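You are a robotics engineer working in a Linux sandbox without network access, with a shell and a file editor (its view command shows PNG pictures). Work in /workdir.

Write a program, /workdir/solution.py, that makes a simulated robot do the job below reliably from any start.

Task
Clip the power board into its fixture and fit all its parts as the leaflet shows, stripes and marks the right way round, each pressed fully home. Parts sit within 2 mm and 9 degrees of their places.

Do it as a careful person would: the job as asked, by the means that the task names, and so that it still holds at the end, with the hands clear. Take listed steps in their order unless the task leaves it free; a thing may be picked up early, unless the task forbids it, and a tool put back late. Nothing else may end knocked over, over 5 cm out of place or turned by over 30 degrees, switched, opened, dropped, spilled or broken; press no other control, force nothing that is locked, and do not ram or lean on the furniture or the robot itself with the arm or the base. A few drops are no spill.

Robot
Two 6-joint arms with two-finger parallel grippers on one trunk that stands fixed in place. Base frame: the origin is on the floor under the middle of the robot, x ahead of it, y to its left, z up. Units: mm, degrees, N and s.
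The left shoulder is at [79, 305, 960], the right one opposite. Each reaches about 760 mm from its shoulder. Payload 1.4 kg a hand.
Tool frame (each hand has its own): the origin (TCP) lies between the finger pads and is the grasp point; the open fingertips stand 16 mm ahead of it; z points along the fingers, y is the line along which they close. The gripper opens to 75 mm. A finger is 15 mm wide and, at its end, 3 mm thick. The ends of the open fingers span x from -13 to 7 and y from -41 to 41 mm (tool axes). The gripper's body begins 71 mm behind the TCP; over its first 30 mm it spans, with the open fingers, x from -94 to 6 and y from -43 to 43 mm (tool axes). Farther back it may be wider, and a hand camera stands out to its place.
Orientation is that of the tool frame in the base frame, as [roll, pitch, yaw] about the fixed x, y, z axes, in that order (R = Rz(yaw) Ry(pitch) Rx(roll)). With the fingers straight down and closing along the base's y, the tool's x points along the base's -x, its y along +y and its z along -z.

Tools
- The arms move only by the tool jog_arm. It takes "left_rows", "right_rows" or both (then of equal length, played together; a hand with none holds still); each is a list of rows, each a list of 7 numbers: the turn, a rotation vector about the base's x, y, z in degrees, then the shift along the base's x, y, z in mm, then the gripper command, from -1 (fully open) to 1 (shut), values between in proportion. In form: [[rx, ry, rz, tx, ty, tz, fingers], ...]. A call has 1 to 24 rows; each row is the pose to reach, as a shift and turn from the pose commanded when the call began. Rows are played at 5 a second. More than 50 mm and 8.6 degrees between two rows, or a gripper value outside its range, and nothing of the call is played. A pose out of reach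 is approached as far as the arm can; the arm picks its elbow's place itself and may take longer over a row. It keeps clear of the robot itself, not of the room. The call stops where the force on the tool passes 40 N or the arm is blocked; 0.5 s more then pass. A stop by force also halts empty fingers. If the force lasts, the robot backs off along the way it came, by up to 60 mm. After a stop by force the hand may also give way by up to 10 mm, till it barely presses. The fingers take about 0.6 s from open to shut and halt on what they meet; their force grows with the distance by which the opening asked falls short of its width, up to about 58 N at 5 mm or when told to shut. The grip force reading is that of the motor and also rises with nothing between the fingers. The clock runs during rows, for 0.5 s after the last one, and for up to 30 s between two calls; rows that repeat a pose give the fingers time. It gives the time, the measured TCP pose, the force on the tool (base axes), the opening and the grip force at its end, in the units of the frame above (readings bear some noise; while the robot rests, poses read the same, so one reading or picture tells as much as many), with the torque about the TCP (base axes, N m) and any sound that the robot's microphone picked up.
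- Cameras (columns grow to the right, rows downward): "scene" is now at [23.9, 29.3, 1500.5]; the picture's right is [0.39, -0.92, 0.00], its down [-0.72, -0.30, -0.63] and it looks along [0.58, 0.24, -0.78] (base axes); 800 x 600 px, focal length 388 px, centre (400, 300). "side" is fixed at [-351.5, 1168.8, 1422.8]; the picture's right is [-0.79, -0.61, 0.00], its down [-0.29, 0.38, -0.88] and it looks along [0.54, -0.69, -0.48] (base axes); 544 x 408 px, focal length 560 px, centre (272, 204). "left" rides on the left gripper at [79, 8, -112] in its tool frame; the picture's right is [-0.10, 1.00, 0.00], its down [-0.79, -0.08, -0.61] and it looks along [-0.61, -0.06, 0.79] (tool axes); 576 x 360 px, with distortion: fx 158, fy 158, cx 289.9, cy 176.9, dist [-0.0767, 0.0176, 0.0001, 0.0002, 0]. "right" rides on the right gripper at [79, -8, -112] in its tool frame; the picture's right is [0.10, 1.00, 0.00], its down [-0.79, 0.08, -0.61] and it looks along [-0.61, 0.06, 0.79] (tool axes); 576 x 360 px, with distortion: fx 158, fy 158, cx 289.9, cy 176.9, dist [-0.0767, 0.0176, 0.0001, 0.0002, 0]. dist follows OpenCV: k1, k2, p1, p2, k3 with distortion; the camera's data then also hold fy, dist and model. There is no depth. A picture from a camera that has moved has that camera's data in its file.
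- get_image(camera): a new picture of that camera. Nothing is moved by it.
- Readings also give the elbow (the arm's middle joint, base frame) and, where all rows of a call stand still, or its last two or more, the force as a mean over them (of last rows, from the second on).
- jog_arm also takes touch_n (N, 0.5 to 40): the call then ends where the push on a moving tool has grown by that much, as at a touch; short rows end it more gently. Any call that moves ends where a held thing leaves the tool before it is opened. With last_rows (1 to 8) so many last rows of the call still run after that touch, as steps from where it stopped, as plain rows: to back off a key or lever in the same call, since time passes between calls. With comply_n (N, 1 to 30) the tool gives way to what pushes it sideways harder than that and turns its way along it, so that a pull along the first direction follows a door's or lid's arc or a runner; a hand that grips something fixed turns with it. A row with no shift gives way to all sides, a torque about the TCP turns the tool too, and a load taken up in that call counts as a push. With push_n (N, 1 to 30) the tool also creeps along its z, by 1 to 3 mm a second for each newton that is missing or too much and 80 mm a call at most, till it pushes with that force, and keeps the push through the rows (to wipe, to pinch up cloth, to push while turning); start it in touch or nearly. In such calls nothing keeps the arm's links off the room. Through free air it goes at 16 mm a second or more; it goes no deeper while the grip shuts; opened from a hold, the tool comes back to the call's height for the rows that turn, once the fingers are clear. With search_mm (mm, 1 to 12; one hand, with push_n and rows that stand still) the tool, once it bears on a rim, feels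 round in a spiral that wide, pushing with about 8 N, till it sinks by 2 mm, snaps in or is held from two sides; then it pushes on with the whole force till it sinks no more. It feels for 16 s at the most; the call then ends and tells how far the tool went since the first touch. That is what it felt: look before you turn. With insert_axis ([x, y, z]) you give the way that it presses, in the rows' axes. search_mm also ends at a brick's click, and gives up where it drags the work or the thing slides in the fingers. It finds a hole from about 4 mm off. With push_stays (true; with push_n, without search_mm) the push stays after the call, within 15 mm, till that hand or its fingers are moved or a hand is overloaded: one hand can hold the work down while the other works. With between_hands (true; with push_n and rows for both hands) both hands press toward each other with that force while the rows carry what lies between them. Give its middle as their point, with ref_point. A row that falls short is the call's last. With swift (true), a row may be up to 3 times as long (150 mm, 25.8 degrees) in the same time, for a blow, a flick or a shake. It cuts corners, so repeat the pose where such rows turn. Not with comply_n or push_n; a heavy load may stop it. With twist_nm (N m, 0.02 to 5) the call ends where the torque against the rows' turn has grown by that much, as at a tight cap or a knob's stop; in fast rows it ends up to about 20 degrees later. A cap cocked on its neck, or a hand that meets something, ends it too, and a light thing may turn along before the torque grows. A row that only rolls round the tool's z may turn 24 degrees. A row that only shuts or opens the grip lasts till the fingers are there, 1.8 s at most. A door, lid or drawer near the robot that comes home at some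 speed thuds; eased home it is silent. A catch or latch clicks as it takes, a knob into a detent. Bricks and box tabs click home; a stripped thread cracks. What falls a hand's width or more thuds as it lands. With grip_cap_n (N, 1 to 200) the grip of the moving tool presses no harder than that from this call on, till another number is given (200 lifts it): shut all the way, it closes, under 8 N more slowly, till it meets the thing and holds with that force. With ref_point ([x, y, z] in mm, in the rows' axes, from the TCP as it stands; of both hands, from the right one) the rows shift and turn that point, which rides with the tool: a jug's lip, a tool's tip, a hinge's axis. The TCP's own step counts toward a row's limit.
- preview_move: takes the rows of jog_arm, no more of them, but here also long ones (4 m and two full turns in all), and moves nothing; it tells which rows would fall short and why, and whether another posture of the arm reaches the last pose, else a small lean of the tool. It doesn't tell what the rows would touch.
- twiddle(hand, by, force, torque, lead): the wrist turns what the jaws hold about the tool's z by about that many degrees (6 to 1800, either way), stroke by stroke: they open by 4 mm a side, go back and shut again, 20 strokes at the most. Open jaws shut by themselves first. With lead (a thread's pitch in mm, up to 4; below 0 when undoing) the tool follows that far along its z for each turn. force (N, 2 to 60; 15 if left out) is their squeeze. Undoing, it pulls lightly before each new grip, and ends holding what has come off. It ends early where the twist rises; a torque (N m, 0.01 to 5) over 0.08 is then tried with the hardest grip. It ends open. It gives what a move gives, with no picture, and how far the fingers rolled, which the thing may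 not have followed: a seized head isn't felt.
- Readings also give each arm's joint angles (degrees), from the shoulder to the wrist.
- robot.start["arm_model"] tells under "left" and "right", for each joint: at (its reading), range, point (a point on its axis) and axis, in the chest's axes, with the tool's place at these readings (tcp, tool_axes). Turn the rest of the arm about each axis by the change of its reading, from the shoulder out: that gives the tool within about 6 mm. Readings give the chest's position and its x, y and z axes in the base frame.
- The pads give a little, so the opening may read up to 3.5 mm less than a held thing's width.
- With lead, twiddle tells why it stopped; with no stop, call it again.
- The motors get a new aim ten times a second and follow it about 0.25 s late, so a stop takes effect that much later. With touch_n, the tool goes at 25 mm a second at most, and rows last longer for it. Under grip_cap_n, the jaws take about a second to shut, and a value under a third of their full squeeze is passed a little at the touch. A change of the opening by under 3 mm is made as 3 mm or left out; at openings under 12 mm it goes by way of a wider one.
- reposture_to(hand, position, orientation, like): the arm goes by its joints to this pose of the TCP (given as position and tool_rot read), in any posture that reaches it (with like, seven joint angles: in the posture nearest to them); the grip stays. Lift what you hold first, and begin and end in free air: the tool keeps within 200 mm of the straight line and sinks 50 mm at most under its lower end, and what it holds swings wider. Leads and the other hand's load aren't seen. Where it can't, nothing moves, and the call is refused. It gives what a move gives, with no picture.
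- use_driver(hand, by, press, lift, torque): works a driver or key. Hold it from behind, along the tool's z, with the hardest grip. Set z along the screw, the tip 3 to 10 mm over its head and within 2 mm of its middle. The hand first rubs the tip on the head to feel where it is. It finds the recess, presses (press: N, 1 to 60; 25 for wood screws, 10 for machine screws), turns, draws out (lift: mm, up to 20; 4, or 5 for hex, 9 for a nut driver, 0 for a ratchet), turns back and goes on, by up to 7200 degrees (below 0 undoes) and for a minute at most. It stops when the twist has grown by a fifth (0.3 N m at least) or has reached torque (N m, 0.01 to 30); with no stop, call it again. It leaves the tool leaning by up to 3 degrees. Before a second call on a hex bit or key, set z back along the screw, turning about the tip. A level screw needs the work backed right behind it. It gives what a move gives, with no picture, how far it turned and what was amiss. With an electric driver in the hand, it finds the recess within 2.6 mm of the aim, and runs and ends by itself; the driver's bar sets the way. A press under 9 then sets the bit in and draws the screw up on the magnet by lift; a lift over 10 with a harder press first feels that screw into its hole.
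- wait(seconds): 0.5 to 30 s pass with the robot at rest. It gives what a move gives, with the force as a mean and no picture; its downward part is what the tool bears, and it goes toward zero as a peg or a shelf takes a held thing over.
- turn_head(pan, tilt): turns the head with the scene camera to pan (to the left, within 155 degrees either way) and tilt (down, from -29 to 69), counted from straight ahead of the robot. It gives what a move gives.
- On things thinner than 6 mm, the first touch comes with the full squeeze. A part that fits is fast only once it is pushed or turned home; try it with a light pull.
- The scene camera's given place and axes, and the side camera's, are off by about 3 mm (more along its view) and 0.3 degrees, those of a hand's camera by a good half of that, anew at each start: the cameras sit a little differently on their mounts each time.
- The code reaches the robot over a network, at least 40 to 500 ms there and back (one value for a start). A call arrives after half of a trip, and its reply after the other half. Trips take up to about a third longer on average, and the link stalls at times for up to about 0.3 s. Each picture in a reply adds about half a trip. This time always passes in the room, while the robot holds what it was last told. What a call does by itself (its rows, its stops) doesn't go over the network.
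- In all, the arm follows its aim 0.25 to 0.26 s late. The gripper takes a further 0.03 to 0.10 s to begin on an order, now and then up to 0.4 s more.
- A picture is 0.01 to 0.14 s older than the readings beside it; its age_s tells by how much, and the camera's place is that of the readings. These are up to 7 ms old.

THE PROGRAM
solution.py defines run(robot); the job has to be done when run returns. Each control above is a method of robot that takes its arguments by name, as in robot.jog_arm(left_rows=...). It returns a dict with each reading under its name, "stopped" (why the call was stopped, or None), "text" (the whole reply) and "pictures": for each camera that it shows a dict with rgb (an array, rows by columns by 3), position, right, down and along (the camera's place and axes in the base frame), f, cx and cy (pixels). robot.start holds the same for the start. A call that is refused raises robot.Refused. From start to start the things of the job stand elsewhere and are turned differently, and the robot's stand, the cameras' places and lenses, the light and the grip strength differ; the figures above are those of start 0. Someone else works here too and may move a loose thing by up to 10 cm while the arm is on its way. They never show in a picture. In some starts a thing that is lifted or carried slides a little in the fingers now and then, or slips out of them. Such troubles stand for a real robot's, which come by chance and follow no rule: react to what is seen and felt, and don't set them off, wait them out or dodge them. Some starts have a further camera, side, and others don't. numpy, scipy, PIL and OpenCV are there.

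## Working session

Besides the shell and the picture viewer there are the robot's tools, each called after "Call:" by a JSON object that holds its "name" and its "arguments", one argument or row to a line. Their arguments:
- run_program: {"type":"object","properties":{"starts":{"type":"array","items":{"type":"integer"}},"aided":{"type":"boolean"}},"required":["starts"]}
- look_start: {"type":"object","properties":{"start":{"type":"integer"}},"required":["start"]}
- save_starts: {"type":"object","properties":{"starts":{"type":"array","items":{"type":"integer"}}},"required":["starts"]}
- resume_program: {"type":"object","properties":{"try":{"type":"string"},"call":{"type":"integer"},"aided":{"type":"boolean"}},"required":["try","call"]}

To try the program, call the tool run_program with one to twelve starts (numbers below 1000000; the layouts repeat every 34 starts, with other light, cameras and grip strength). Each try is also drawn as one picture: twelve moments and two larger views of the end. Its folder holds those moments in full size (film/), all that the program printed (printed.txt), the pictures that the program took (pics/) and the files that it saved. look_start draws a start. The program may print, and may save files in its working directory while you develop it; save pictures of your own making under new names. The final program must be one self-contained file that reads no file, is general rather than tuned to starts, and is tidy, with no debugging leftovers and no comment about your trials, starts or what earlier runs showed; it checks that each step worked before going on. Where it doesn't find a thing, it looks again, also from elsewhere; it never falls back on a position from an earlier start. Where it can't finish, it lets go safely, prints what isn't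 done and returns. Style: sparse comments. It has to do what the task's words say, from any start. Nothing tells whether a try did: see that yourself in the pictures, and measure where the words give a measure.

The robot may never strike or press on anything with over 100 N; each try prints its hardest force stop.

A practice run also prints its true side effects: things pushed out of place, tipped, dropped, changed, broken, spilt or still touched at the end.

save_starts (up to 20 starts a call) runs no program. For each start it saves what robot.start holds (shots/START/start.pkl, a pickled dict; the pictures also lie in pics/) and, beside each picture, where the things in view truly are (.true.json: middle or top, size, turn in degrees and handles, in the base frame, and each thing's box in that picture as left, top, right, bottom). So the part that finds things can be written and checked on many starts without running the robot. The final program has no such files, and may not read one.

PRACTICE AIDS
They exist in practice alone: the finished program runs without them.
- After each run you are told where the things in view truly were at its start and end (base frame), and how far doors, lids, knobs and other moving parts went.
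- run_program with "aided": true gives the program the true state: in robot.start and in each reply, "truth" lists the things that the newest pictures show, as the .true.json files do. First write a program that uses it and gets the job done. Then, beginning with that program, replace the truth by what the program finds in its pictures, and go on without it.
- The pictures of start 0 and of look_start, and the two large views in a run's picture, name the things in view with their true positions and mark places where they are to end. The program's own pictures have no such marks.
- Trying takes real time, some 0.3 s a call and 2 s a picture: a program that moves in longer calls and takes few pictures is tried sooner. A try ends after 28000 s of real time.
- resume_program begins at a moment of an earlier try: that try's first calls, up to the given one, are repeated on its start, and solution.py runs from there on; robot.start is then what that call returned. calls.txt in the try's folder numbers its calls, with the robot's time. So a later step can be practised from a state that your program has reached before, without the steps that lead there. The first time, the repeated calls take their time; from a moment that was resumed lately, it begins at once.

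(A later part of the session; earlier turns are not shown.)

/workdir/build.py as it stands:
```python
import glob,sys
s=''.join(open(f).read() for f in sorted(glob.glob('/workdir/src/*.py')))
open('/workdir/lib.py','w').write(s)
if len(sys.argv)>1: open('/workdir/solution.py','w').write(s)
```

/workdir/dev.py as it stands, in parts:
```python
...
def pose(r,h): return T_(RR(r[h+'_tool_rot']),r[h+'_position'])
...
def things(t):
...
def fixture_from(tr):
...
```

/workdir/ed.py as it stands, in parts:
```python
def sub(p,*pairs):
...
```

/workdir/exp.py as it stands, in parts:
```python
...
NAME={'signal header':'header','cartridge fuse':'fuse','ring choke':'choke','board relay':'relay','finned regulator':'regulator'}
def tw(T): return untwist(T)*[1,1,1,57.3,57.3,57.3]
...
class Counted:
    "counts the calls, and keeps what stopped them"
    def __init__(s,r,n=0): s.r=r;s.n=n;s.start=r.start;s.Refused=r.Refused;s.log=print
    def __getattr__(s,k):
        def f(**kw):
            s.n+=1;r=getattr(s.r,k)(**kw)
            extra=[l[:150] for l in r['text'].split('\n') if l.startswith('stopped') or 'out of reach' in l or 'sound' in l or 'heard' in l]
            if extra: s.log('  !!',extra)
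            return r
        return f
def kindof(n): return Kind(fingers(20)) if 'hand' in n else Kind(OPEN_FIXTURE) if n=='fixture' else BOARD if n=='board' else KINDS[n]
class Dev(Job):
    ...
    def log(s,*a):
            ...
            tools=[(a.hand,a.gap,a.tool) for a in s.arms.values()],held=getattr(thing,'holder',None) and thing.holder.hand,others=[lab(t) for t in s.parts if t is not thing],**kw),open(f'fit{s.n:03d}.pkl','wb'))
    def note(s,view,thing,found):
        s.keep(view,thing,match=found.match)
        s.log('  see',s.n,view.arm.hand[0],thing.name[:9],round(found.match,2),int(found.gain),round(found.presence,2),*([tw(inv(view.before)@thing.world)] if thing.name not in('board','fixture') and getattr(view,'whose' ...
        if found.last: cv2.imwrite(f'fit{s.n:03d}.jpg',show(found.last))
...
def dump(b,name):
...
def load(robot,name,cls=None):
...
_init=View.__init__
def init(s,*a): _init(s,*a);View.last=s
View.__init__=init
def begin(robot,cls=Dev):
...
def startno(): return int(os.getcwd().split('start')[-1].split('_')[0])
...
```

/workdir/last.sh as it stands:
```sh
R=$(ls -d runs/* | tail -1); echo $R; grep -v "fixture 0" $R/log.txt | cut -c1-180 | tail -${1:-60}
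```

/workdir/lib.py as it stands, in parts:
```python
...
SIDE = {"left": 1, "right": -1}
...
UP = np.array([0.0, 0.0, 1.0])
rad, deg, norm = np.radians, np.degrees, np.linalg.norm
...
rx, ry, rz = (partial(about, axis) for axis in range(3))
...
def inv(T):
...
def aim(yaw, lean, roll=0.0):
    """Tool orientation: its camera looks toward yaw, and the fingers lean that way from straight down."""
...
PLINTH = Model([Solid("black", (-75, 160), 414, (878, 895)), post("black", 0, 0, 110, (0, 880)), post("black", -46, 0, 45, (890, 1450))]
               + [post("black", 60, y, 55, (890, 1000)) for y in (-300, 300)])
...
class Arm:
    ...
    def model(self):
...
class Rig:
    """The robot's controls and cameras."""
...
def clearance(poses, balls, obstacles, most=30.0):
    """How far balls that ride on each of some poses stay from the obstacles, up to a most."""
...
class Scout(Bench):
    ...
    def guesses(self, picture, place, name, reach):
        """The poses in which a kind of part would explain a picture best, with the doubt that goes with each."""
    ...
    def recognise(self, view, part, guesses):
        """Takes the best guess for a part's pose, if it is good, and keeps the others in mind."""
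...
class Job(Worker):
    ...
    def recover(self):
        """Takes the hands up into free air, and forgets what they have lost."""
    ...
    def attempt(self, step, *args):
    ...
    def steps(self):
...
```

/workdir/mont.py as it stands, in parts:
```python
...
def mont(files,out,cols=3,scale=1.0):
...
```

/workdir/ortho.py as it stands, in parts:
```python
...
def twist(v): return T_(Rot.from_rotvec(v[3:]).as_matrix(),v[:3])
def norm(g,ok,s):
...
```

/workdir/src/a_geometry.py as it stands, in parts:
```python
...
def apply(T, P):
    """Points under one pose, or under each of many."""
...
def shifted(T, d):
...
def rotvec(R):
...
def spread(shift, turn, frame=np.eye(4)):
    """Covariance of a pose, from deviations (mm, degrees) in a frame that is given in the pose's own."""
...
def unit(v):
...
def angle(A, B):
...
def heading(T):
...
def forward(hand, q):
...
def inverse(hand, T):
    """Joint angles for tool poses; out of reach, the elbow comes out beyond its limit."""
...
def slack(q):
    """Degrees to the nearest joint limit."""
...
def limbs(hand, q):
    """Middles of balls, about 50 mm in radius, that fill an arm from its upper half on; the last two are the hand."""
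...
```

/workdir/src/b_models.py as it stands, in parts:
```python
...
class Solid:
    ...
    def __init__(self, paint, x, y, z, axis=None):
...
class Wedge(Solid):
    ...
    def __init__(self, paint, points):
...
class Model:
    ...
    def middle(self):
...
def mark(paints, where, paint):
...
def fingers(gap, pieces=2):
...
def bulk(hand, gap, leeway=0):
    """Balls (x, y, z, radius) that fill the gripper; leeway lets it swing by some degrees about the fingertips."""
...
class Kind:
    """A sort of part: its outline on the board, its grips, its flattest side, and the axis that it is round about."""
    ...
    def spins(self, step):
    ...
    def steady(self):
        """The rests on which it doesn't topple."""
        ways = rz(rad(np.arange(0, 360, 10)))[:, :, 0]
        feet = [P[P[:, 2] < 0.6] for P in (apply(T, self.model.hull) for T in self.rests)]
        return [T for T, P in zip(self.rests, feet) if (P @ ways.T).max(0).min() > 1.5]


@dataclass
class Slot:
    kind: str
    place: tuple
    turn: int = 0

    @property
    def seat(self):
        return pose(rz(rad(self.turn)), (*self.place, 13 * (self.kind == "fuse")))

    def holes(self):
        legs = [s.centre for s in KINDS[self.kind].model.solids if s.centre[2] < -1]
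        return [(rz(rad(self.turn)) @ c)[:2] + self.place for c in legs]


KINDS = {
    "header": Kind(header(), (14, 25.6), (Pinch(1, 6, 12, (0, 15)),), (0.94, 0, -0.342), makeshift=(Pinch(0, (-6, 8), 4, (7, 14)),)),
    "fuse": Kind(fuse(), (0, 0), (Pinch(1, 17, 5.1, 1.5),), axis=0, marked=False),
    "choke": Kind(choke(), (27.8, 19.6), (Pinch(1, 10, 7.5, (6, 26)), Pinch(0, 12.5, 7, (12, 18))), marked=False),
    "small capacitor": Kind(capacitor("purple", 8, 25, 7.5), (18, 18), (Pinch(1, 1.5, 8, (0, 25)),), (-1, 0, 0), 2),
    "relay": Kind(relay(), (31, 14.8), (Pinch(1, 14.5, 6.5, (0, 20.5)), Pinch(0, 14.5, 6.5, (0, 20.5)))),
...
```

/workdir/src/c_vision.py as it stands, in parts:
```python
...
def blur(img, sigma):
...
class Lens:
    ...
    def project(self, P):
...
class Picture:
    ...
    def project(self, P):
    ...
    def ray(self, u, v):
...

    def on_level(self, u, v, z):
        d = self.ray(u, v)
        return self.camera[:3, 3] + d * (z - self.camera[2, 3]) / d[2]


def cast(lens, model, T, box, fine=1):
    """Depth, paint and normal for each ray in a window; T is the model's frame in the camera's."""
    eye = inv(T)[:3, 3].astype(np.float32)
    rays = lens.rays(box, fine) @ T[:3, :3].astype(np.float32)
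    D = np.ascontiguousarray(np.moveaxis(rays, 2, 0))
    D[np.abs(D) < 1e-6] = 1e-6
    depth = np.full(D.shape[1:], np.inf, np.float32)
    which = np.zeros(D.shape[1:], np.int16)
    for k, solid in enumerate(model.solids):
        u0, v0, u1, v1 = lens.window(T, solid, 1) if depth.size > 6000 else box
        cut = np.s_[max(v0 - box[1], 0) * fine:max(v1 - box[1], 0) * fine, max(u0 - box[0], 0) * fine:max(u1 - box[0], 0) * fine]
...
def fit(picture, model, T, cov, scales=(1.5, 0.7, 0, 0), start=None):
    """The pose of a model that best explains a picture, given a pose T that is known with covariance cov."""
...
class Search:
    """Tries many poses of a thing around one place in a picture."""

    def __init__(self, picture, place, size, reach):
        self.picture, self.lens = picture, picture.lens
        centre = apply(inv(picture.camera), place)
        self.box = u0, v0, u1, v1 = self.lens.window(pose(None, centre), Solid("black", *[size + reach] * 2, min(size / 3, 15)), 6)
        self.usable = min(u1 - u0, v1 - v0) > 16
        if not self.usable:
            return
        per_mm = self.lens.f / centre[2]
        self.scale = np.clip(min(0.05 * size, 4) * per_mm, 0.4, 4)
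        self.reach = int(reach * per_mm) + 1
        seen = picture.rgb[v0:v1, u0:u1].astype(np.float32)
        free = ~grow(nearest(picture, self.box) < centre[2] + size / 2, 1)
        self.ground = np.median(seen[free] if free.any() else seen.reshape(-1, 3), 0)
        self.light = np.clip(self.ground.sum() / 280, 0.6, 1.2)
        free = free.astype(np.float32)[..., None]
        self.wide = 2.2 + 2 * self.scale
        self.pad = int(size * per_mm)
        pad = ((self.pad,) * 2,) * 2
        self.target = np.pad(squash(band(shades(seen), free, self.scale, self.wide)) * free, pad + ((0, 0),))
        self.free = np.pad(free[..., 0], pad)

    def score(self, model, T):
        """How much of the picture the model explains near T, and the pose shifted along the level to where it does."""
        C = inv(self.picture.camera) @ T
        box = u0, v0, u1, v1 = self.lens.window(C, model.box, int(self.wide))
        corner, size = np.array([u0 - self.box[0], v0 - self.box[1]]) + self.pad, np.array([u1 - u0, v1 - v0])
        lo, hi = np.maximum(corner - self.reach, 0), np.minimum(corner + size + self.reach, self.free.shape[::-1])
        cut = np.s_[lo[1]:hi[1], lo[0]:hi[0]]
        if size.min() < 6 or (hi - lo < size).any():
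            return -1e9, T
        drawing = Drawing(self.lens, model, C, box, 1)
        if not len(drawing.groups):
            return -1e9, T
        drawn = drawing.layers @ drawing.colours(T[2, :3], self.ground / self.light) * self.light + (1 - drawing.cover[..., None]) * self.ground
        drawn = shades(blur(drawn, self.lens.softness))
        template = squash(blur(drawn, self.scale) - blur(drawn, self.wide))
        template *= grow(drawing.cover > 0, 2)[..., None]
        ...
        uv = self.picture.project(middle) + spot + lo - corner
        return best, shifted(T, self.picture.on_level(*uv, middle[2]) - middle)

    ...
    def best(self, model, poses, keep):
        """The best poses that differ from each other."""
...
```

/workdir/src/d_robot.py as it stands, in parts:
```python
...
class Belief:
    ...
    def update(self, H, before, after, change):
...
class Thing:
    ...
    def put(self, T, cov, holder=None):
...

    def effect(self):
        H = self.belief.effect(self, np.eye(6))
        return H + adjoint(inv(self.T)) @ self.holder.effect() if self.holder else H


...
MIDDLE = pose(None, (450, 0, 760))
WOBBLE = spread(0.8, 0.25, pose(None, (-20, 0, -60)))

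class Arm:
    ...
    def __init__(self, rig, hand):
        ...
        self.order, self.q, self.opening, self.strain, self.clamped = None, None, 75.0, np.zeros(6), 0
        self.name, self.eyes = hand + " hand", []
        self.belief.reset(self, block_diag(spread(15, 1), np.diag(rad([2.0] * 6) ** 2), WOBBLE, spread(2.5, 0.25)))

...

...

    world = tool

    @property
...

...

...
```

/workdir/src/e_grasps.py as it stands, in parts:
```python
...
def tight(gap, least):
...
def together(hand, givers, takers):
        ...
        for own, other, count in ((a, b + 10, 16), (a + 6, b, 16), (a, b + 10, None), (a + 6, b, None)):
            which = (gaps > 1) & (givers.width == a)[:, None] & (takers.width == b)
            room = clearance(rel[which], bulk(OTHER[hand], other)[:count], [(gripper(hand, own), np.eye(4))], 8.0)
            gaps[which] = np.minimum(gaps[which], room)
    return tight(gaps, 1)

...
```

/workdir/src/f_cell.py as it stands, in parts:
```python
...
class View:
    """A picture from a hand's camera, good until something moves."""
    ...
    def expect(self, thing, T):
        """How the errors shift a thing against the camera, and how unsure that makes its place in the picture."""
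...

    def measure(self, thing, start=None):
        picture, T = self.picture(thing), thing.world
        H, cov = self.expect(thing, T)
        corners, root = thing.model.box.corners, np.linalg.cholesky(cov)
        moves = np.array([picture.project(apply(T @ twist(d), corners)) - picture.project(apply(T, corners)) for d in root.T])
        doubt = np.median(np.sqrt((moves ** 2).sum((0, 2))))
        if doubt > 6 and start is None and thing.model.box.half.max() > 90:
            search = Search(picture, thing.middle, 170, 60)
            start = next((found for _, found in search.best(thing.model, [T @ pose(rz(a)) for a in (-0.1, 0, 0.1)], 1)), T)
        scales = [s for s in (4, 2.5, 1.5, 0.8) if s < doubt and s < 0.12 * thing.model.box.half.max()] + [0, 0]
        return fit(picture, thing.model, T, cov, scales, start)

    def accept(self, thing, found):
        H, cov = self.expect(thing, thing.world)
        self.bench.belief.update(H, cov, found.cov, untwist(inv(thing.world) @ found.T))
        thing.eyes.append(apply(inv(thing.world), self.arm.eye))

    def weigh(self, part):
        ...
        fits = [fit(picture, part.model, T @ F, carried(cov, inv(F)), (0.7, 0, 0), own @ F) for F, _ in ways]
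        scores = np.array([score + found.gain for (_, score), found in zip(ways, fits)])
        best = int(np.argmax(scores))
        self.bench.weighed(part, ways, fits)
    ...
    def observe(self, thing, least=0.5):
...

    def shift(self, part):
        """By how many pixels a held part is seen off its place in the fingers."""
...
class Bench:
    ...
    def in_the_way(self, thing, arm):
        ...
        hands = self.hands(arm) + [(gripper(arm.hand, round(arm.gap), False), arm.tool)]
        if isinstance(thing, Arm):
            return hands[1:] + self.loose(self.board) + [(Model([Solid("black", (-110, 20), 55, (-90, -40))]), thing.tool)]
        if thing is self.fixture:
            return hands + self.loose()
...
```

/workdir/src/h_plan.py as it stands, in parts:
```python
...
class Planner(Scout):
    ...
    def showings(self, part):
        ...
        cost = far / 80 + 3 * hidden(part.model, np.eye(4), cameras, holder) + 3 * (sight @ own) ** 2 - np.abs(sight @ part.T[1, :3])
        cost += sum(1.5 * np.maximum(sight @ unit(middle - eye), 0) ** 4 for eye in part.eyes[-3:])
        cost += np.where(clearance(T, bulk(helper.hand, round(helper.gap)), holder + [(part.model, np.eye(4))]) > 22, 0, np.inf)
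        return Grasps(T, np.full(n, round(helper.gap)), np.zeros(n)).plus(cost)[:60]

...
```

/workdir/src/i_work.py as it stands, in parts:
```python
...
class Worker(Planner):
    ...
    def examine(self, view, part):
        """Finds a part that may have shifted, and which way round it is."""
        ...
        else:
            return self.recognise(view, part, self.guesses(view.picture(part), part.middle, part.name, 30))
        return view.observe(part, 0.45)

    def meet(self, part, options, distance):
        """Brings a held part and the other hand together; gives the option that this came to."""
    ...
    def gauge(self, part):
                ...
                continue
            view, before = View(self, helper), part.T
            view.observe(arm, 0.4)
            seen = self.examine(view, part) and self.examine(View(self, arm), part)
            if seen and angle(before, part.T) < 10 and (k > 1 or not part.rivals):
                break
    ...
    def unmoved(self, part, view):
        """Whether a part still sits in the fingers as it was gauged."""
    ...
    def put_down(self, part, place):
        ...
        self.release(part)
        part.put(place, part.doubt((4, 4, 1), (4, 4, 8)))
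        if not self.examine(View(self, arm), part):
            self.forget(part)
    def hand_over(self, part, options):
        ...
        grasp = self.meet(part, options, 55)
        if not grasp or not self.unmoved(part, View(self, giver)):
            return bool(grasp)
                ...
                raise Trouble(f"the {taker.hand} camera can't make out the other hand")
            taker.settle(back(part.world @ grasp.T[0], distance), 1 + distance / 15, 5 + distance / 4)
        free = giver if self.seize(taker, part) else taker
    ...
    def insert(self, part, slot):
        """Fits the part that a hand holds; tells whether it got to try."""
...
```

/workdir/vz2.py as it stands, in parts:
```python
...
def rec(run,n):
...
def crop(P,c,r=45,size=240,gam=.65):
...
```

```bash
cd /workdir && python tab.py 17 | cut -c1-220; python -c "
import json;d=json.load(open('shots/17/pics/000_scene.true.json'));print({k:(v if k!='things' else len(v)) for k,v in d.items()})" | cut -c1-1500; cat t30.py | head -40; cat vz.py | head -30; nproc; free -g | head -2
```

```text
== 17 ['scene', 'right', 'left', 'side'] [0.0, -0.1, 959.8] [-10.0, 61.0] 392.4 (600, 800, 3) [  18.6  -11.4 1488.5] 158.0 (360, 576, 3)
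   board relay {'centre': [574.0, -304.0, 753.0], 'size': [29.0, 13.0, 26.0], 'yaw': 47.0, 'tilt': 0, 'foot_top_z': [740.0, 765.0]}
   board relay {'centre': [525.0, -223.0, 753.0], 'size': [29.0, 13.0, 26.0], 'yaw': -139.0, 'tilt': 0, 'foot_top_z': [740.0, 765.0]}
   cartridge fuse {'centre': [270.0, -229.0, 745.0], 'size': [38.0, 10.0, 10.0], 'yaw': 95.0, 'tilt': 0, 'foot_top_z': [740.0, 750.0]}
   finned regulator {'centre': [599.0, -404.0, 751.0], 'size': [34.0, 23.0, 44.0], 'yaw': -30.0, 'tilt': 90, 'foot_top_z': [740.0, 763.0]}
   four-way terminal {'centre': [442.0, -216.0, 747.0], 'size': [40.0, 14.0, 24.0], 'yaw': 20.0, 'tilt': 90, 'foot_top_z': [740.0, 754.0]}
   front left swing clip {'centre': [435.0, 68.0, 759.0], 'handles': [[435.0, 69.0, 762.0]], 'moves': 'turns', 'axis': [0.0, 0.0, 1.0], 'pivot': [439.0, 68.0, 752.0], 'now': 0.0, 'shut_open': [0.0, 90.0]}
   front right swing clip {'centre': [402.0, -147.0, 759.0], 'handles': [[402.0, -147.0, 762.0]], 'moves': 'turns', 'axis': [0.0, 0.0, -1.0], 'pivot': [406.0, -148.0, 752.0], 'now': 0.0, 'shut_open': [0.0, 90.0]}
   large capacitor {'centre': [274.0, -38.0, 752.0], 'size': [25.0, 25.0, 46.0], 'yaw': -55.0, 'tilt': 90, 'foot_top_z': [740.0, 765.0]}
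   large capacitor {'centre': [296.0, 126.0, 752.0], 'size': [25.0, 25.0, 46.0], 'yaw': -107.0, 'tilt': 90, 'foot_top_z': [740.0, 765.0]}
   power board {'centre': [608.0, 369.0, 764.0], 'size': [200.0, 130.0, 21.0], 'yaw': -36.0, 'tilt': 7, 'foot_top_z': [740.0, 788.0]}
   ring choke {'centre': [318.0, 232.0, 756.0], 'size': [26.0, 18.0, 33.0], 'yaw': -114.0, 'tilt': 0, 'foot_top_z': [740.0, 773.0]}
   signal header {'centre': [605.0, -150.0, 746.0], 'size': [14.0, 24.0, 20.0], 'yaw': 17.0, 'tilt': 70, 'foot_top_z': [736.0, 756.0]}
   small capacitor {'centre': [217.0, -422.0, 748.0], 'size': [16.0, 16.0, 30.0], 'yaw': 177.0, 'tilt': 90, 'foot_top_z': [738.0, 757.0]}
   small capacitor {'centre': [251.0, -343.0, 748.0], 'size': [16.0, 16.0, 30.0], 'yaw': -71.0, 'tilt': 90, 'foot_top_z': [740.0, 756.0]}
   three-way terminal {'centre': [331.0, 23.0, 747.0], 'size': [30.0, 14.0, 24.0], 'yaw': 63.0, 'tilt': 90, 'foot_top_z': [740.0, 754.0]}
   transformer {'centre': [280.0, -301.0, 760.0], 'size': [42.0, 35.0, 38.0], 'yaw': -69.0, 'tilt': 6, 'foot_top_z': [739.0, 782.0]}
{'time_s': 0.0, 'things': 16}
from vz2 import *
from tune import tune
def tr(cw=21,cd=6,ch=32.5,kw=15,kd=17,k0=5,k1=27,r=6,bw=17,bd=17.5,bh=3,tw=16.5,td=4.5,dx=17.5,dy=3,dr=2.4):
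    def marks(P, N, paints):
        top = (N[:, 2] > 0.9) & (P[:, 2] > ch-.5)
        mark(paints, top & (np.abs(P[:, 0]) < tw) & (np.abs(P[:, 1]) < td), "yellow")
        mark(paints, top & (np.hypot(P[:, 0] + dx, P[:, 1] + dy) < dr), "white")
        mark(paints, (N[:, 1] < -0.9) & (np.abs(P[:, 0]) < 9) & (np.abs(P[:, 2] - 16) < 4.5), "white")
    z = (k0, k1)
    coil = [Solid("yellow", kw, kd-r, z), Solid("yellow", kw-r, kd, z)]
    coil += [post("yellow", x*(kw-r), y*(kd-r), r, z) for x in (-1, 1) for y in (-1, 1)]
    legs = pins([(-12, -13), (12, -13), (-12, 13), (0, 13), (12, 13)])
    return Model([Solid("black", cw, cd, (0, ch)), Solid("black", bw, bd, (0, bh))] + coil + legs, marks)
Ps=[rec('029',n)[0] for n in (26,39,27,32)]
for P in Ps: P.others=P.others[:2]
import inspect
T=pose(rotation(rad([4.5,-6,-69])),(279,-306,748))
M=tr();T=multi(M,T,Ps,spread(2,4,pose(None,M.middle)),2);print(tw(T))
par={k:v.default for k,v in inspect.signature(tr).parameters.items()}
views=[[P,T,T] for P in Ps]
par=tune(tr,par,views,4,2.5,spread(1.5,1.5),scale=.6)
for v in views: print(tw(v[1]))
M=tr(**par)
mont([show(fit(v[0],M,v[1],spread(1,1),(0,0)).last,300) for v in views],'v/a.png',2,1)
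from lib import *
import pickle,time
from mont import mont
np.set_printoptions(precision=2,suppress=True,linewidth=200)
_L={}
def pic(p,soft=None):
    key=(p['f'],p['rgb'].shape)
    if key not in _L: _L[key]=Lens(p)
    R=np.stack([p['right'],p['down'],p['along']],1);u,_,v=np.linalg.svd(R)
    P=Picture(_L[key],p['rgb'],pose(u@v,p['position']))
    if soft: P.lens.softness=soft
    if 'dist' in p:
        P.hidden=np.zeros(p['rgb'].shape[:2],np.uint8); cv2.fillPoly(P.hidden,[np.array([(288,150),(335,215),(385,245),(380,290),(345,360),(230,360),(200,290),(205,245),(240,215)])],1); P.hidden=P.hidden>0
    return P
def show(c,size=220,flip=True,gam=.8):
    ims=[c.seen,np.where(c.free[...,None],c.drawn,0),128+2*(c.seen-c.drawn)*c.free[...,None]]
    k=size/max(c.seen.shape[:2]); ims=[(255*(i.clip(0,255)/255)**(gam if n<2 else 1)).astype(np.uint8) for n,i in enumerate(ims)]
    return [cv2.resize(i[::-1,::-1,::-1] if flip else i[...,::-1],None,fx=k,fy=k,interpolation=cv2.INTER_CUBIC) for i in ims]
def shots(run): return pickle.load(open(f'/workdir/runs/{run}/shots.pkl','rb'))
def big(p,box=None,k=3,gam=.6,grid=20):
    i=(255*(p['rgb'][::-1,::-1,::-1]/255)**gam).astype(np.uint8)
    u0,v0,u1,v1=box or (0,0,i.shape[1],i.shape[0])
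    i=cv2.resize(i[v0:v1,u0:u1],None,fx=k,fy=k,interpolation=cv2.INTER_CUBIC)
    return i
def rpose(r,h): return pose(Rotation.from_euler('xyz',r[h+'_tool_rot'],degrees=True).as_matrix(),r[h+'_position'])
def plane(P,T,ur,vr,k=5,gam=.55,grid=10):
    "picture P on the xy plane of frame T"
    u=np.arange(ur[0],ur[1],1/k);v=np.arange(vr[1],vr[0],-1/k);U,V=np.meshgrid(u,v)
    m=P.project(apply(T,np.stack([U,V,0*U],-1))).astype(np.float32)
    i=cv2.remap(P.rgb[...,::-1],m[...,0],m[...,1],cv2.INTER_CUBIC); i=(255*(i/255)**gam).astype(np.uint8)
2
               total        used        free      shared  buff/cache   available
Mem:               3           0           3           0           0           3
```

```bash
cd /workdir && rm -f v/* && cat > t40.py <<'E'
from vz2 import *
ims=[]
for run,ns in (('032',(1,2,3,4,5,6,7,8,10,12,13,23)),('031',range(1,30))):
    seen=set()
    for n in ns:
        try: P,d=rec(run,n)
        except Exception: continue
        if d['name']!='header' or d['file'] in seen: continue
        seen.add(d['file']);c=apply(d['T'],KINDS['header'].model.middle);far=norm(c-P.camera[:3,3])
        i=crop(P,c,int(158*24/far),170,.9);cv2.putText(i,f'{run}:{n}',(2,12),0,.4,(0,255,255),1);ims.append(i)
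mont(ims[:24],'v/a.png',6,1)
E
python t40.py
```

```text
(no output)
```

View /workdir/v/a.png

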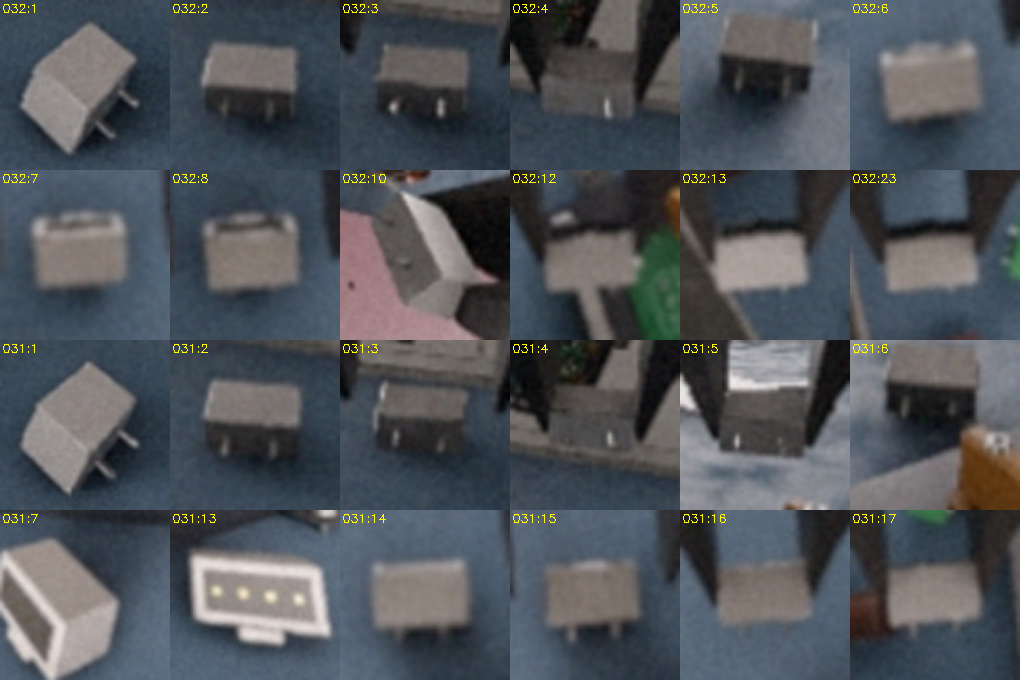

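```bash
cd /workdir && cat > e1.py <<'E'
from ed import sub
sub('src/d_robot.py',
 ('WOBBLE = spread(0.8, 0.25,','WOBBLE = spread(1.3, 0.35,'),
 ('        self.name, self.eyes = hand + " hand", []\n',''),
 (('    world = tool\n','    @property\n    def tip'),''))
sub('src/c_vision.py',
 (('    def on_level','\n\ndef cast'),'''    def on_plane(self, uv, point, normal):
        d, eye = self.ray(*uv), self.camera[:3, 3]
        return eye + d * ((point - eye) @ normal) / (d @ normal)
'''),
 ('''    def __init__(self, picture, place, size, reach):
        self.picture, self.lens = picture, picture.lens
''','''    def __init__(self, picture, place, size, reach, normal=UP):
        self.picture, self.lens, self.normal = picture, picture.lens, normal
'''),
 ('shifted along the level to where','shifted along the plane to where'),
 ('self.picture.on_level(*uv, middle[2])','self.picture.on_plane(uv, middle, self.normal)'))
sub('src/b_models.py',
 ('''        return [T for T, P in zip(self.rests, feet) if (P @ ways.T).max(0).min() > 1.5]
''','''        return [T for T, P in zip(self.rests, feet) if (P @ ways.T).max(0).min() > 1.5]

    def oddity(self, T):
        """From 0 for the likeliest way to lie to 1 for one that needs a prop."""
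        tilts = [deg(math.acos(min(rest[2, :3] @ T[2, :3], 1))) for rest in self.steady]
        return min((min(tilts) / 16) ** 2 + 0.3 * (np.argmin(tilts) > 0), 1) if self.axis is None else 0
'''))
sub('src/f_cell.py',
 (('    def measure(','    def accept'),'''    def measure(self, thing, start=None):
        picture, T, model = self.picture(thing), thing.world, thing.model
        cov, size = self.expect(thing, T)[1], model.box.half.max()
        points, root = np.r_[[model.middle], model.box.corners], np.linalg.cholesky(cov)
        moves = np.array([picture.project(apply(T @ twist(d), points)) - picture.project(apply(T, points)) for d in root.T])
        doubt, starts = np.median(np.sqrt((moves ** 2).sum((0, 2)))), [start]
        scales = [s for s in (4, 2.5, 1.5, 0.8) if s < doubt and s < 0.12 * size] + [0, 0]
        if start is None and doubt > 0.8 + 1.2 * scales[0]:
            sight = thing.middle - self.arm.eye
            search = Search(picture, thing.middle, norm(model.box.half), min(2.5 * doubt * norm(sight) / picture.lens.f, 60), sight)
            for _, found in search.best(model, [T @ pose(rz(a)) for a in ((-0.1, 0, 0.1) if size > 90 else (0,))], 1):
                J, off = moves[:, 0], picture.project(apply(found, model.middle)) - picture.project(thing.middle)
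                starts += [found if size > 90 else T @ twist(root @ J @ np.linalg.solve(J.T @ J + 0.1 * np.eye(2), off))] * int(norm(off) > 1.5)
        return max((fit(picture, model, T, cov, scales, start) for start in starts), key=lambda found: found.gain)

'''),
 ('''score + found.gain for (_, score), found in zip(ways, fits)])
''','''score + found.gain - (0 if part.holder else 30 * part.kind.oddity(found.T)) for (_, score), found in zip(ways, fits)])
'''),
 (('        if isinstance(thing, Arm):','        if thing is self.fixture:'),''),
 ('''    def shift(self, part):''','''    def take_bearings(self):
        """Corrects the arm by the board, if enough of that is in sight."""
        board = self.bench.board
        P = apply(inv(self.arm.tool @ self.arm.seat) @ board.T, [(x, y, 0) for x in (-70, 0, 70) for y in (-45, 0, 45)])
        inside = (np.abs(P[:, :2]) < P[:, 2:] * (1.7, 1.1)).all(1)
        return inside.sum() > 4 and unit(self.arm.eye - board.middle)[2] > 0.35 and self.observe(board, 0.55)

    def shift(self, part):'''))
sub('src/e_grasps.py',('which = (gaps > 1) &','which = (gaps > 3) &'),('return tight(gaps, 1)','return tight(gaps, 3)'))
sub('src/h_plan.py',
 ('''for eye in part.eyes[-3:])
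''','''for eye in part.eyes[-3:])
        cost += np.maximum(sight[:, 2] + 0.55, 0) * (2.5 if part.rivals or part.kind.axis == 2 else 0.3)
'''))
sub('src/i_work.py',
 ('''        else:
            return self.recognise(view, part, self.guesses(view.picture(part), part.middle, part.name, 30))
        return view.observe(part, 0.45)
''','''        else:
            self.belief.blur(part, part.doubt((8, 8, 1), (3, 3, 12)))
            part.unsettle()
            if not view.observe(part, 0.65):
                return self.recognise(view, part, self.guesses(view.picture(part), part.middle, part.name, 30))
            return True
        return view.observe(part, 0.45)
'''),
 ('''            view, before = View(self, helper), part.T
            view.observe(arm, 0.4)
            seen = self.examine(view, part) and self.examine(View(self, arm), part)
''','''            views, before = [View(self, helper), View(self, arm)], part.T
            for view in views:
                view.take_bearings()
            seen = all(self.examine(view, part) for view in views)
'''),
 ('''        part.put(place, part.doubt((4, 4, 1), (4, 4, 8)))
''','''        part.put(place, part.doubt((5, 5, 1), (4, 4, 8)))
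        part.unsettle()
'''),
 (('        if not grasp or not self.unmoved','            taker.settle'),'''        if not grasp:
            return False
        view = View(self, giver)
        view.take_bearings()
        if not self.unmoved(part, view):
            return True
        for distance in (25, 8, 0):
            view = View(self, taker)
            view.take_bearings()
            if not view.observe(part, 0.4) and distance > 20:
                part.gauged = False
                return True
'''))
sub('src/d_robot.py',('''    def effect(self):
        H = self.belief.effect(self, np.eye(6))''','''    def unsettle(self):
        """Allows for a round part having rolled."""
        if self.kind.axis == 2 and not self.rivals:
            self.rivals = [(S, -angle(S, np.eye(4)) / 6) for S in self.kind.spins(30)[1:]]

    def effect(self):
        H = self.belief.effect(self, np.eye(6))'''))
sub('exp.py',
 ("            if extra: s.log('  !!',extra)\n","            if extra: s.log('  !!',extra)\n            if k=='get_image' and 'truth' in r: s.true=things(r['truth'])\n"),
 ("    def __init__(s,r,n=0): s.r=r;","    def __init__(s,r,n=0): s.true=[];s.r=r;"),
 ("Kind(fingers(20)) if 'hand' in n else ",""),
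 ("    def note(s,view,thing,found):\n","""    def offtruth(s,thing,view=None):
        if not hasattr(s,'piv'): s.piv={t['name']:t for n in (startno()%34,) for c in ('scene','side','left','right') if os.path.exists(f:=f'/workdir/shots/{n}/pics/000_{c}.true.json') for t in json.load(open(f))['things'] if 'pivot' in t} if startno()<34 else {}
        true=getattr(view,'true',s.rig.robot.true);s.piv.update({t['name']:t for t in true if 'pivot' in t})
        mine=[t for t in true if NAME.get(t['name'],t['name'])==thing.name]
        if len({n.split()[1] for n in s.piv})<2 or not mine: return ''
        T=shifted(fixture_from(s.piv.values())[0],-.9*UP)@inv(s.fixture.T)@thing.world;c=apply(T,thing.model.box.centre);t=min(mine,key=lambda t:norm(c-t['centre']))
        d=c-t['centre'];return f"|T {d[0]:.0f} {d[1]:.0f} {d[2]:.0f} y{(deg(heading(T))-t['yaw']+180)%360-180:.0f} t{deg(math.acos(T[2,2].clip(-1,1)))-t['tilt']:.0f}"
    def note(s,view,thing,found):
"""),
 ("getattr(view,'whose',0) is thing else []))","getattr(view,'whose',0) is thing else []),s.offtruth(thing,view))"),
 ("[tw(inv(view.before)@thing.world)] if","[tw(inv(view.before)@thing.world).round().astype(int)] if"),
 ("_init(s,*a);View.last=s","_init(s,*a);View.last=s;s.true=s.bench.rig.robot.true"),
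 (("def go(",None),'''def go(robot,state=None,upto=99,cls=Dev,skip=()):
    b=load(robot,state,cls) if state else begin(robot,cls)
    first=getattr(b,'stage',0);bad=0
    for k,(name,step) in enumerate(list(b.steps())[:upto]):
        if k>=first and k not in skip:
            b.stage=k;b.mark(f'{k} {name}')
            try: b.attempt(step)
            except Exception as e:
                b.log('FAILED',e if isinstance(e,Trouble) else traceback.format_exc()[-900:]);print('failed',name);bad+=1
                if k<3 or bad>2 or any(p.holder for p in b.parts): return b
                b.recover()
    b.stage=k+1;b.mark('end')
    return b
'''))
E
python e1.py && grep -n "on_level" src/*.py; python build.py && cat > solution.py <<'E'
import sys; sys.path.insert(0,'/workdir')
from exp import *
def run(robot):
    b=load(robot,'030_start17/state170')
    for p in b.parts: p.eyes=[apply(inv(p.world),e) for e in p.eyes];p.gauged=False
    dump(b,'s.pkl');go(robot,os.getcwd().split('/')[-1]+'/s')
E
python -c "
from exp import *
for n,k in KINDS.items(): print(n,[ (r[2,:3]).round(1).tolist() for r in k.steady][:7],k.model.box.half*2)"
```

```text
header [[-0.9, 0.0, 0.3], [0.0, -1.0, 0.0], [0.0, 0.0, -1.0], [1.0, 0.0, 0.0], [0.0, 1.0, 0.0]] [14.  24.  19.7]
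fuse [[-1.0, 0.0, 0.0]] [38.  10.2 10.2]
choke [[0.0, 0.0, 1.0], [-1.0, 0.0, 0.0]] [26.  18.  32.7]
small capacitor [[1.0, 0.0, 0.0], [0.7, 0.7, 0.0], [0.0, 1.0, 0.0], [-0.7, 0.7, 0.0], [-1.0, 0.0, 0.0], [-0.7, -0.7, -0.0], [-0.0, -1.0, 0.0]] [16.  16.  29.7]
relay [[0.0, 0.0, 1.0], [-1.0, 0.0, 0.0], [0.0, -1.0, 0.0], [0.0, 0.0, -1.0], [1.0, 0.0, 0.0], [0.0, 1.0, 0.0]] [29.  13.  25.2]
four-way terminal [[0.0, 1.0, 0.0], [-1.0, 0.0, 0.0], [0.0, -1.0, 0.0], [0.0, 0.0, -1.0], [1.0, 0.0, 0.0]] [40.  14.  23.3]
three-way terminal [[0.0, 1.0, 0.0], [-1.0, 0.0, 0.0], [0.0, -1.0, 0.0], [0.0, 0.0, -1.0], [1.0, 0.0, 0.0]] [30.  14.  23.3]
transformer [[0.0, 0.0, 1.0], [-1.0, 0.0, 0.0], [0.0, 0.0, -1.0], [1.0, 0.0, 0.0]] [42.  35.  36.7]
regulator [[0.0, 1.0, 0.0], [-1.0, 0.0, 0.0], [0.0, -1.0, 0.0], [0.0, 0.0, -1.0], [1.0, 0.0, 0.0], [0.0, 0.0, 1.0]] [34.  23.  43.7]
large capacitor [[1.0, 0.0, 0.0], [0.7, 0.7, 0.0], [0.0, 1.0, 0.0], [-0.7, 0.7, 0.0], [-1.0, 0.0, 0.0], [-0.7, -0.7, -0.0], [-0.0, -1.0, 0.0]] [25.  25.  45.2]
```

Call:
{"name": "resume_program", "arguments": {
  "try": "030_start17",
  "call": 170,
  "aided": true
}}

```text
start 17: the program ran to its end; ended at 375 s after 18 calls; force stops 0; side effects: pb header is still touched; picture: runs/033_start17/film.png
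truly, at the start (base frame, mm): power board middle [608.0, 369.0, 764.0], turned -36.0 degrees; signal header middle [605.0, -150.0, 746.0], turned 17.0 degrees; small capacitor middle [217.0, -422.0, 748.0], turned 177.0 degrees; small capacitor middle [251.0, -343.0, 748.0], turned -71.0 degrees; board relay middle [574.0, -304.0, 753.0], turned 47.0 degrees; board relay middle [525.0, -223.0, 753.0], turned -139.0 degrees; ring choke middle [318.0, 232.0, 756.0], turned -114.0 degrees; transformer middle [280.0, -301.0, 760.0], turned -69.0 degrees; three-way terminal middle [331.0, 23.0, 747.0], turned 63.0 degrees; four-way terminal middle [442.0, -216.0, 747.0], turned 20.0 degrees; large capacitor middle [274.0, -38.0, 752.0], turned -55.0 degrees; large capacitor middle [296.0, 126.0, 752.0], turned -107.0 degrees; finned regulator middle [599.0, -404.0, 751.0], turned -30.0 degrees; cartridge fuse middle [270.0, -229.0, 745.0], turned 95.0 degrees; front right swing clip middle [402.0, -147.0, 759.0], turned to 0.0 degrees (shut 0.0, open 90.0); front left swing clip middle [435.0, 68.0, 759.0], turned to 0.0 degrees (shut 0.0, open 90.0)
truly, at the end (base frame, mm): power board middle [451.0, -45.0, 760.0], turned -99.0 degrees; signal header middle [282.0, -152.0, 774.0], turned 36.0 degrees; small capacitor middle [217.0, -422.0, 748.0], turned 177.0 degrees; small capacitor middle [251.0, -343.0, 748.0], turned -71.0 degrees; board relay middle [574.0, -304.0, 753.0], turned 47.0 degrees; board relay middle [525.0, -223.0, 753.0], turned -139.0 degrees; ring choke middle [318.0, 232.0, 756.0], turned -114.0 degrees; transformer middle [280.0, -301.0, 760.0], turned -69.0 degrees; three-way terminal middle [331.0, 23.0, 747.0], turned 63.0 degrees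; four-way terminal middle [442.0, -216.0, 747.0], turned 20.0 degrees; large capacitor middle [274.0, -38.0, 752.0], turned -55.0 degrees; large capacitor middle [296.0, 126.0, 752.0], turned -107.0 degrees; finned regulator middle [599.0, -404.0, 751.0], turned -30.0 degrees; cartridge fuse middle [270.0, -229.0, 745.0], turned 95.0 degrees; front right swing clip middle [406.0, -144.0, 759.0], turned to 83.3 degrees (shut 0.0, open 90.0); back right swing clip middle [462.0, -152.0, 759.0], turned to 90.0 degrees (shut 0.0, open 90.0)
truly, parts that move: front right swing clip turns from 0 (shut) to 90 (open) degrees: 0 at the start, 0 to 83.3 on the way, 83.3 at the end; front left swing clip turns from 0 (shut) to 90 (open) degrees: 0 at the start, 0 to 90 on the way, 90 at the end; back right swing clip turns from 0 (shut) to 90 (open) degrees: 0 at the start, 0 to 90 on the way, 90 at the end; back left swing clip turns from 0 (shut) to 90 (open) degrees: 0 at the start, 0 to 90 on the way, 90 at the end
failed fit the header
```

```bash
cd /workdir && ./last.sh 40
```

```text
runs/033_start17
350 == 8 fit the header call 170 cpu 0
353   weigh 2 [(0, 0, 376), (1, -28, 374)]
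353   see 1 r header 0.93 380 0.96 [ 0  0  1 -1  1  1] |T -1 -1 0 y2 t0
353 plan header inf None None
359   weigh 2 [(0, 0, 183), (1, -59, 165)]
359   see 2 r header 0.9 182 0.96 [ 0  0  0 -1  0  0] |T -1 -1 0 y3 t0
363   see 3 r header 0.84 108 0.96 [0 0 0 0 0 0] |T -1 -1 0 y4 t-0
367   seize right True 23.4 24 [ 0.   0.1 -0.  -0.1 -0.  -0. ]
368   see 4 r header 0.76 -6 0.76 [0 0 0 0 0 0] |T 1 -2 0 y0 t-1
368   see 5 r header 0.8 0 0.76 [0 0 0 0 0 0] |T 1 -2 0 y0 t-1
368   !! ["right hand out of reach, approached as far as the arm can: row 12 (row 12: the arm would meet the robot's body; short by 4.0 mm and 0.0 degrees)"]
374   !! ["right hand out of reach, approached as far as the arm can: row 1 (row 1: the arm would meet the robot's body; short by 7.0 mm and 1.0 degrees)"]
374 FAILED lib.py", line 1149, in play
    self.reset()
    ~~~~~~~~~~^^
  File "/workdir/lib.py", line 1193, in reset
    self.rig.take(self.rig.robot.reposture_to(hand=self.hand, position=self.order[:3, 3].tolist(), orientation=turn.tolist(),
                  ~~~~~~~~~~~~~~~~~~~~~~~~~~~^^^^^^^^^^^^^^^^^^^^^^^^^^^^^^^^^^^^^^^^^^^^^^^^^^^^^^^^^^^^^^^^^^^^^^^^^^^^^^^^
                                              like=self.rig.reply[self.hand + "_joint angles"]))
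                                              ^^^^^^^^^^^^^^^^^^^^^^^^^^^^^^^^^^^^^^^^^^^^^^^^^
  File "/workdir/exp.py", line 17, in f
    s.n+=1;r=getattr(s.r,k)(**kw)
             ~~~~~~~~~~~~~~^^^^^^
           ~~~~~~~~~~~~^^
Refused: it found no way there; nothing moved
```

```bash
cd /workdir && cat > solution.py <<'E'
import sys; sys.path.insert(0,'/workdir')
from exp import *
def run(robot):
    rig=Rig(robot);rng=np.random.default_rng(0);out=[]
    for hand in SIDE:
        arm=rig.arms[hand];s=SIDE[hand];n=60000
        T=pose(aim(rng.uniform(-180,180,n),rng.uniform(-70,70,n),rng.uniform(-30,30,n)),np.c_[rng.uniform(170,400,n),s*rng.uniform(-150,650,n),rng.uniform(750,900,n)])
        q=inverse(hand,T);ok=slack(q)>2;T,q=T[ok],q[ok]
        d=PLINTH.distance(limbs(hand,q)[:,3:-1]).min(1)
        c=clearance(T,bulk(hand,75),[(PLINTH,np.eye(4))],100.)
        pick=np.flatnonzero((d>30)&(c>0)&((d<75)|(c<35)))[:220]
        for k in pick:
            row=[*deg(rotvec(T[k,:3,:3]@arm.order[:3,:3].T)).tolist(),*(T[k,:3,3]-arm.order[:3,3]).tolist(),-1]
            via=row[:3]+[row[3]+120,row[4],row[5]+60,-1]
            try: t=robot.preview_move(**{hand+'_rows':[via,row]})['text']
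            except robot.Refused as e: t='REF '+str(e)
            out.append((hand,q[k],t))
    pickle.dump(out,open('out.pkl','wb'))
E
```

```text
(no output)
```

Call:
{"name": "run_program", "arguments": {
  "starts": [17],
  "aided": true
}}

```text
start 17: the program ran to its end; ended at 84 s after 440 calls; force stops 0; side effects: none; picture: runs/034_start17/film.png
truly, at the start (base frame, mm): power board middle [608.0, 369.0, 764.0], turned -36.0 degrees; signal header middle [605.0, -150.0, 746.0], turned 17.0 degrees; small capacitor middle [217.0, -422.0, 748.0], turned 177.0 degrees; small capacitor middle [251.0, -343.0, 748.0], turned -71.0 degrees; board relay middle [574.0, -304.0, 753.0], turned 47.0 degrees; board relay middle [525.0, -223.0, 753.0], turned -139.0 degrees; ring choke middle [318.0, 232.0, 756.0], turned -114.0 degrees; transformer middle [280.0, -301.0, 760.0], turned -69.0 degrees; three-way terminal middle [331.0, 23.0, 747.0], turned 63.0 degrees; four-way terminal middle [442.0, -216.0, 747.0], turned 20.0 degrees; large capacitor middle [274.0, -38.0, 752.0], turned -55.0 degrees; large capacitor middle [296.0, 126.0, 752.0], turned -107.0 degrees; finned regulator middle [599.0, -404.0, 751.0], turned -30.0 degrees; cartridge fuse middle [270.0, -229.0, 745.0], turned 95.0 degrees; front right swing clip middle [402.0, -147.0, 759.0], turned to 0.0 degrees (shut 0.0, open 90.0); front left swing clip middle [435.0, 68.0, 759.0], turned to 0.0 degrees (shut 0.0, open 90.0)
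truly, at the end (base frame, mm): power board middle [608.0, 369.0, 764.0], turned -36.0 degrees; signal header middle [605.0, -150.0, 746.0], turned 17.0 degrees; small capacitor middle [217.0, -422.0, 748.0], turned 177.0 degrees; small capacitor middle [251.0, -343.0, 748.0], turned -71.0 degrees; board relay middle [574.0, -304.0, 753.0], turned 47.0 degrees; board relay middle [525.0, -223.0, 753.0], turned -139.0 degrees; ring choke middle [318.0, 232.0, 756.0], turned -114.0 degrees; transformer middle [280.0, -301.0, 760.0], turned -69.0 degrees; three-way terminal middle [331.0, 23.0, 747.0], turned 63.0 degrees; four-way terminal middle [442.0, -216.0, 747.0], turned 20.0 degrees; large capacitor middle [274.0, -38.0, 752.0], turned -55.0 degrees; large capacitor middle [296.0, 126.0, 752.0], turned -107.0 degrees; finned regulator middle [599.0, -404.0, 751.0], turned -30.0 degrees; cartridge fuse middle [270.0, -229.0, 745.0], turned 95.0 degrees; front right swing clip middle [402.0, -147.0, 759.0], turned to 0.0 degrees (shut 0.0, open 90.0); front left swing clip middle [435.0, 68.0, 759.0], turned to 0.0 degrees (shut 0.0, open 90.0)
truly, parts that move: front right swing clip turns from 0 (shut) to 90 (open) degrees: 0 at the start, 0 to 0 on the way, 0 at the end; front left swing clip turns from 0 (shut) to 90 (open) degrees: 0 at the start, 0 to 0 on the way, 0 at the end
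```

```bash
cd /workdir && cat > t41.py <<'E'
from exp import *
import glob,re,collections
out=pickle.load(open(sorted(glob.glob('runs/*/out.pkl'))[-1],'rb'))
print(collections.Counter(re.sub(r'[\d.]+ (mm|degrees)','#',t)[:260] for _,_,t in out).most_common(8))
E
python t41.py
```

```text
[('every row is in reach', 243), ('left hand would fall short: row 1 (row 1: joint 4 at its end (1 is at the shoulder); short by # and #; another posture of the arm reaches the last pose)', 16), ('left hand would fall short: row 1, 2 (row 1: joint 4 at its end (1 is at the shoulder); short by # and #; another posture of the arm reaches the last pose)', 14), ('right hand would fall short: row 1, 2 (row 1: the arm would meet the other arm; short by # and #; another posture of the arm reaches the last pose)', 11), ("left hand would fall short: row 2 (row 2: the arm would meet the robot's body; short by # and #; no clear posture reaches the last pose from here)", 10), ("right hand would fall short: row 2 (row 2: the arm would meet the robot's body; short by # and #; no clear posture reaches the last pose from here)", 10), ('right hand would fall short: row 1, 2 (row 1: the arm would meet the other arm; short by # and #; no clear posture reaches the last pose from here)', 10), ('right hand would fall short: row 1 (row 1: joint 4 at its end (1 is at the shoulder); short by # and #; another posture of the arm reaches the last pose)', 8)]
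```

```bash
cd /workdir && cat > t41.py <<'E'
from exp import *
import glob,re,collections
out=pickle.load(open(sorted(glob.glob('runs/*/out.pkl'))[-1],'rb'))
rows=[]
for h,q,t in out:
    if 'row 1' in t: continue
    lab=0 if 'every row' in t else 1 if 'body' in t else -1
    if lab<0: continue
    m=re.search(r'short by ([\d.]+)',t);T=forward(h,q);B=bulk(h,75);d=PLINTH.distance(apply(T,B[:,:3]))-B[:,3]
    rows.append((lab,float(m[1]) if m else 0,*PLINTH.distance(limbs(h,q))[4:9],d[-1],d[-5:-1].min(),d[-8:-5].min(),d[-24:-8].min()))
R=np.array(rows);print('lab short f120 f180 wrist swivel hand | cam stalk barrel body')
print(R[R[:,0]==1].round().astype(int)[:45]);print('ok mins',np.sort(R[R[:,0]==0],0)[:3].round().astype(int),len(R))
E
python t41.py
```

```text
lab short f120 f180 wrist swivel hand | cam stalk barrel body
[[  1  79 124  79  67  41  56  33  12   5  25]
 [  1  18 203 173 152 121 112  17  27  76  48]
 [  1  45 157 123  75  48  74  32  12  13  23]
 [  1  15 159 136 138  87  77  35  40  41  17]
 [  1  45 199 151 109  89  87  15  19  50  29]
 [  1  72 170 129 106  98 120   1  14  63  63]
 [  1   8 204 167 123  69  77 133  87  33  36]
 [  1  15 191 182 149  86  59  82  52  25   2]
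 [  1  13 176 158 152 129 144  10  32  95  98]
 [  1  16 221 184 147 116 136   4  19  82  89]
 [  1  34 183 140 114  80  81  31   6  39  34]
 [  1  14 139 105 100  80 100   3  16  46  56]
 [  1  17 201 169 145 107  91 168 112  60  31]
 [  1   6 129  95  67  49 109  75  51  13  87]
 [  1   7 186 174 129  61  56 128  70  13  12]
 [  1  29 217 204 210 166 138  25  46 108  78]
 [  1  32 144  88  42  83  81 101  85  46  29]
 [  1  63 170 152  96  58  93  43  24  24  58]
 [  1  99 153 128 111  82  91  30  27  47  40]
 [  1  21 157 137  89  65  95  22  29  31  46]
 [  1  53 169 152 101  42  69  75  23   8  24]
 [  1  44 167 151 119  63  59  29  22  22   2]
 [  1  65 119  74  61  35  68  58  11   2  36]
 [  1  19 221 215 190 133  88  53  46  63  23]
 [  1   4 206 186 185 126 101  24  19  69  38]
 [  1  25 147 114 107 105 103  11  10  67  38]
 [  1   6 139 107 103  71  86  12   1  38  38]
 [  1   8 120  72  56  51  85  23  23  18  52]
 [  1  49 128  78  56  74  85  23   2  36  34]
 [  1  34 195 180 155 103  76  87  75  45  14]
 [  1  70 216 185 170 122  89  20  11  59  31]
 [  1  96 208 178 159 105  86  35  20  55  22]
 [  1  41 179 164 146  78  79  33  11  39  16]
 [  1   3 169 143 140  99  63 147  82  32   5]
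 [  1  44 152 124 119  90 106  14   9  56  52]
 [  1   7 111  71  64  86 132  64  66  50  81]
 [  1  36 167 122  79  54  93  21  23  19  46]
 [  1  69 133  94  86  69 102  39  28  35  65]
 [  1  54 205 202 178 117  70  58  41  47   4]
 [  1  28 200 164 145 105 106  24  27  69  44]
 [  1   6 168 113  66 102  85 184 115  55  17]
 [  1  14 139  99  87  84 103  14   9  49  63]
 [  1  18 232 210 203 148 115  81  85  87  46]
 [  1  20 127  81  66  85 116  34  28  51  69]
 [  1  14 227 194 173 144 105  60  57  80  36]]
ok mins [[  0   0 117  72  37  40  62   0  15   6   5]
 [  0   0 119  77  47  41  67   2  16   7   6]
 [  0   0 121  79  52  48  67   3  18  14   9]] 317
```

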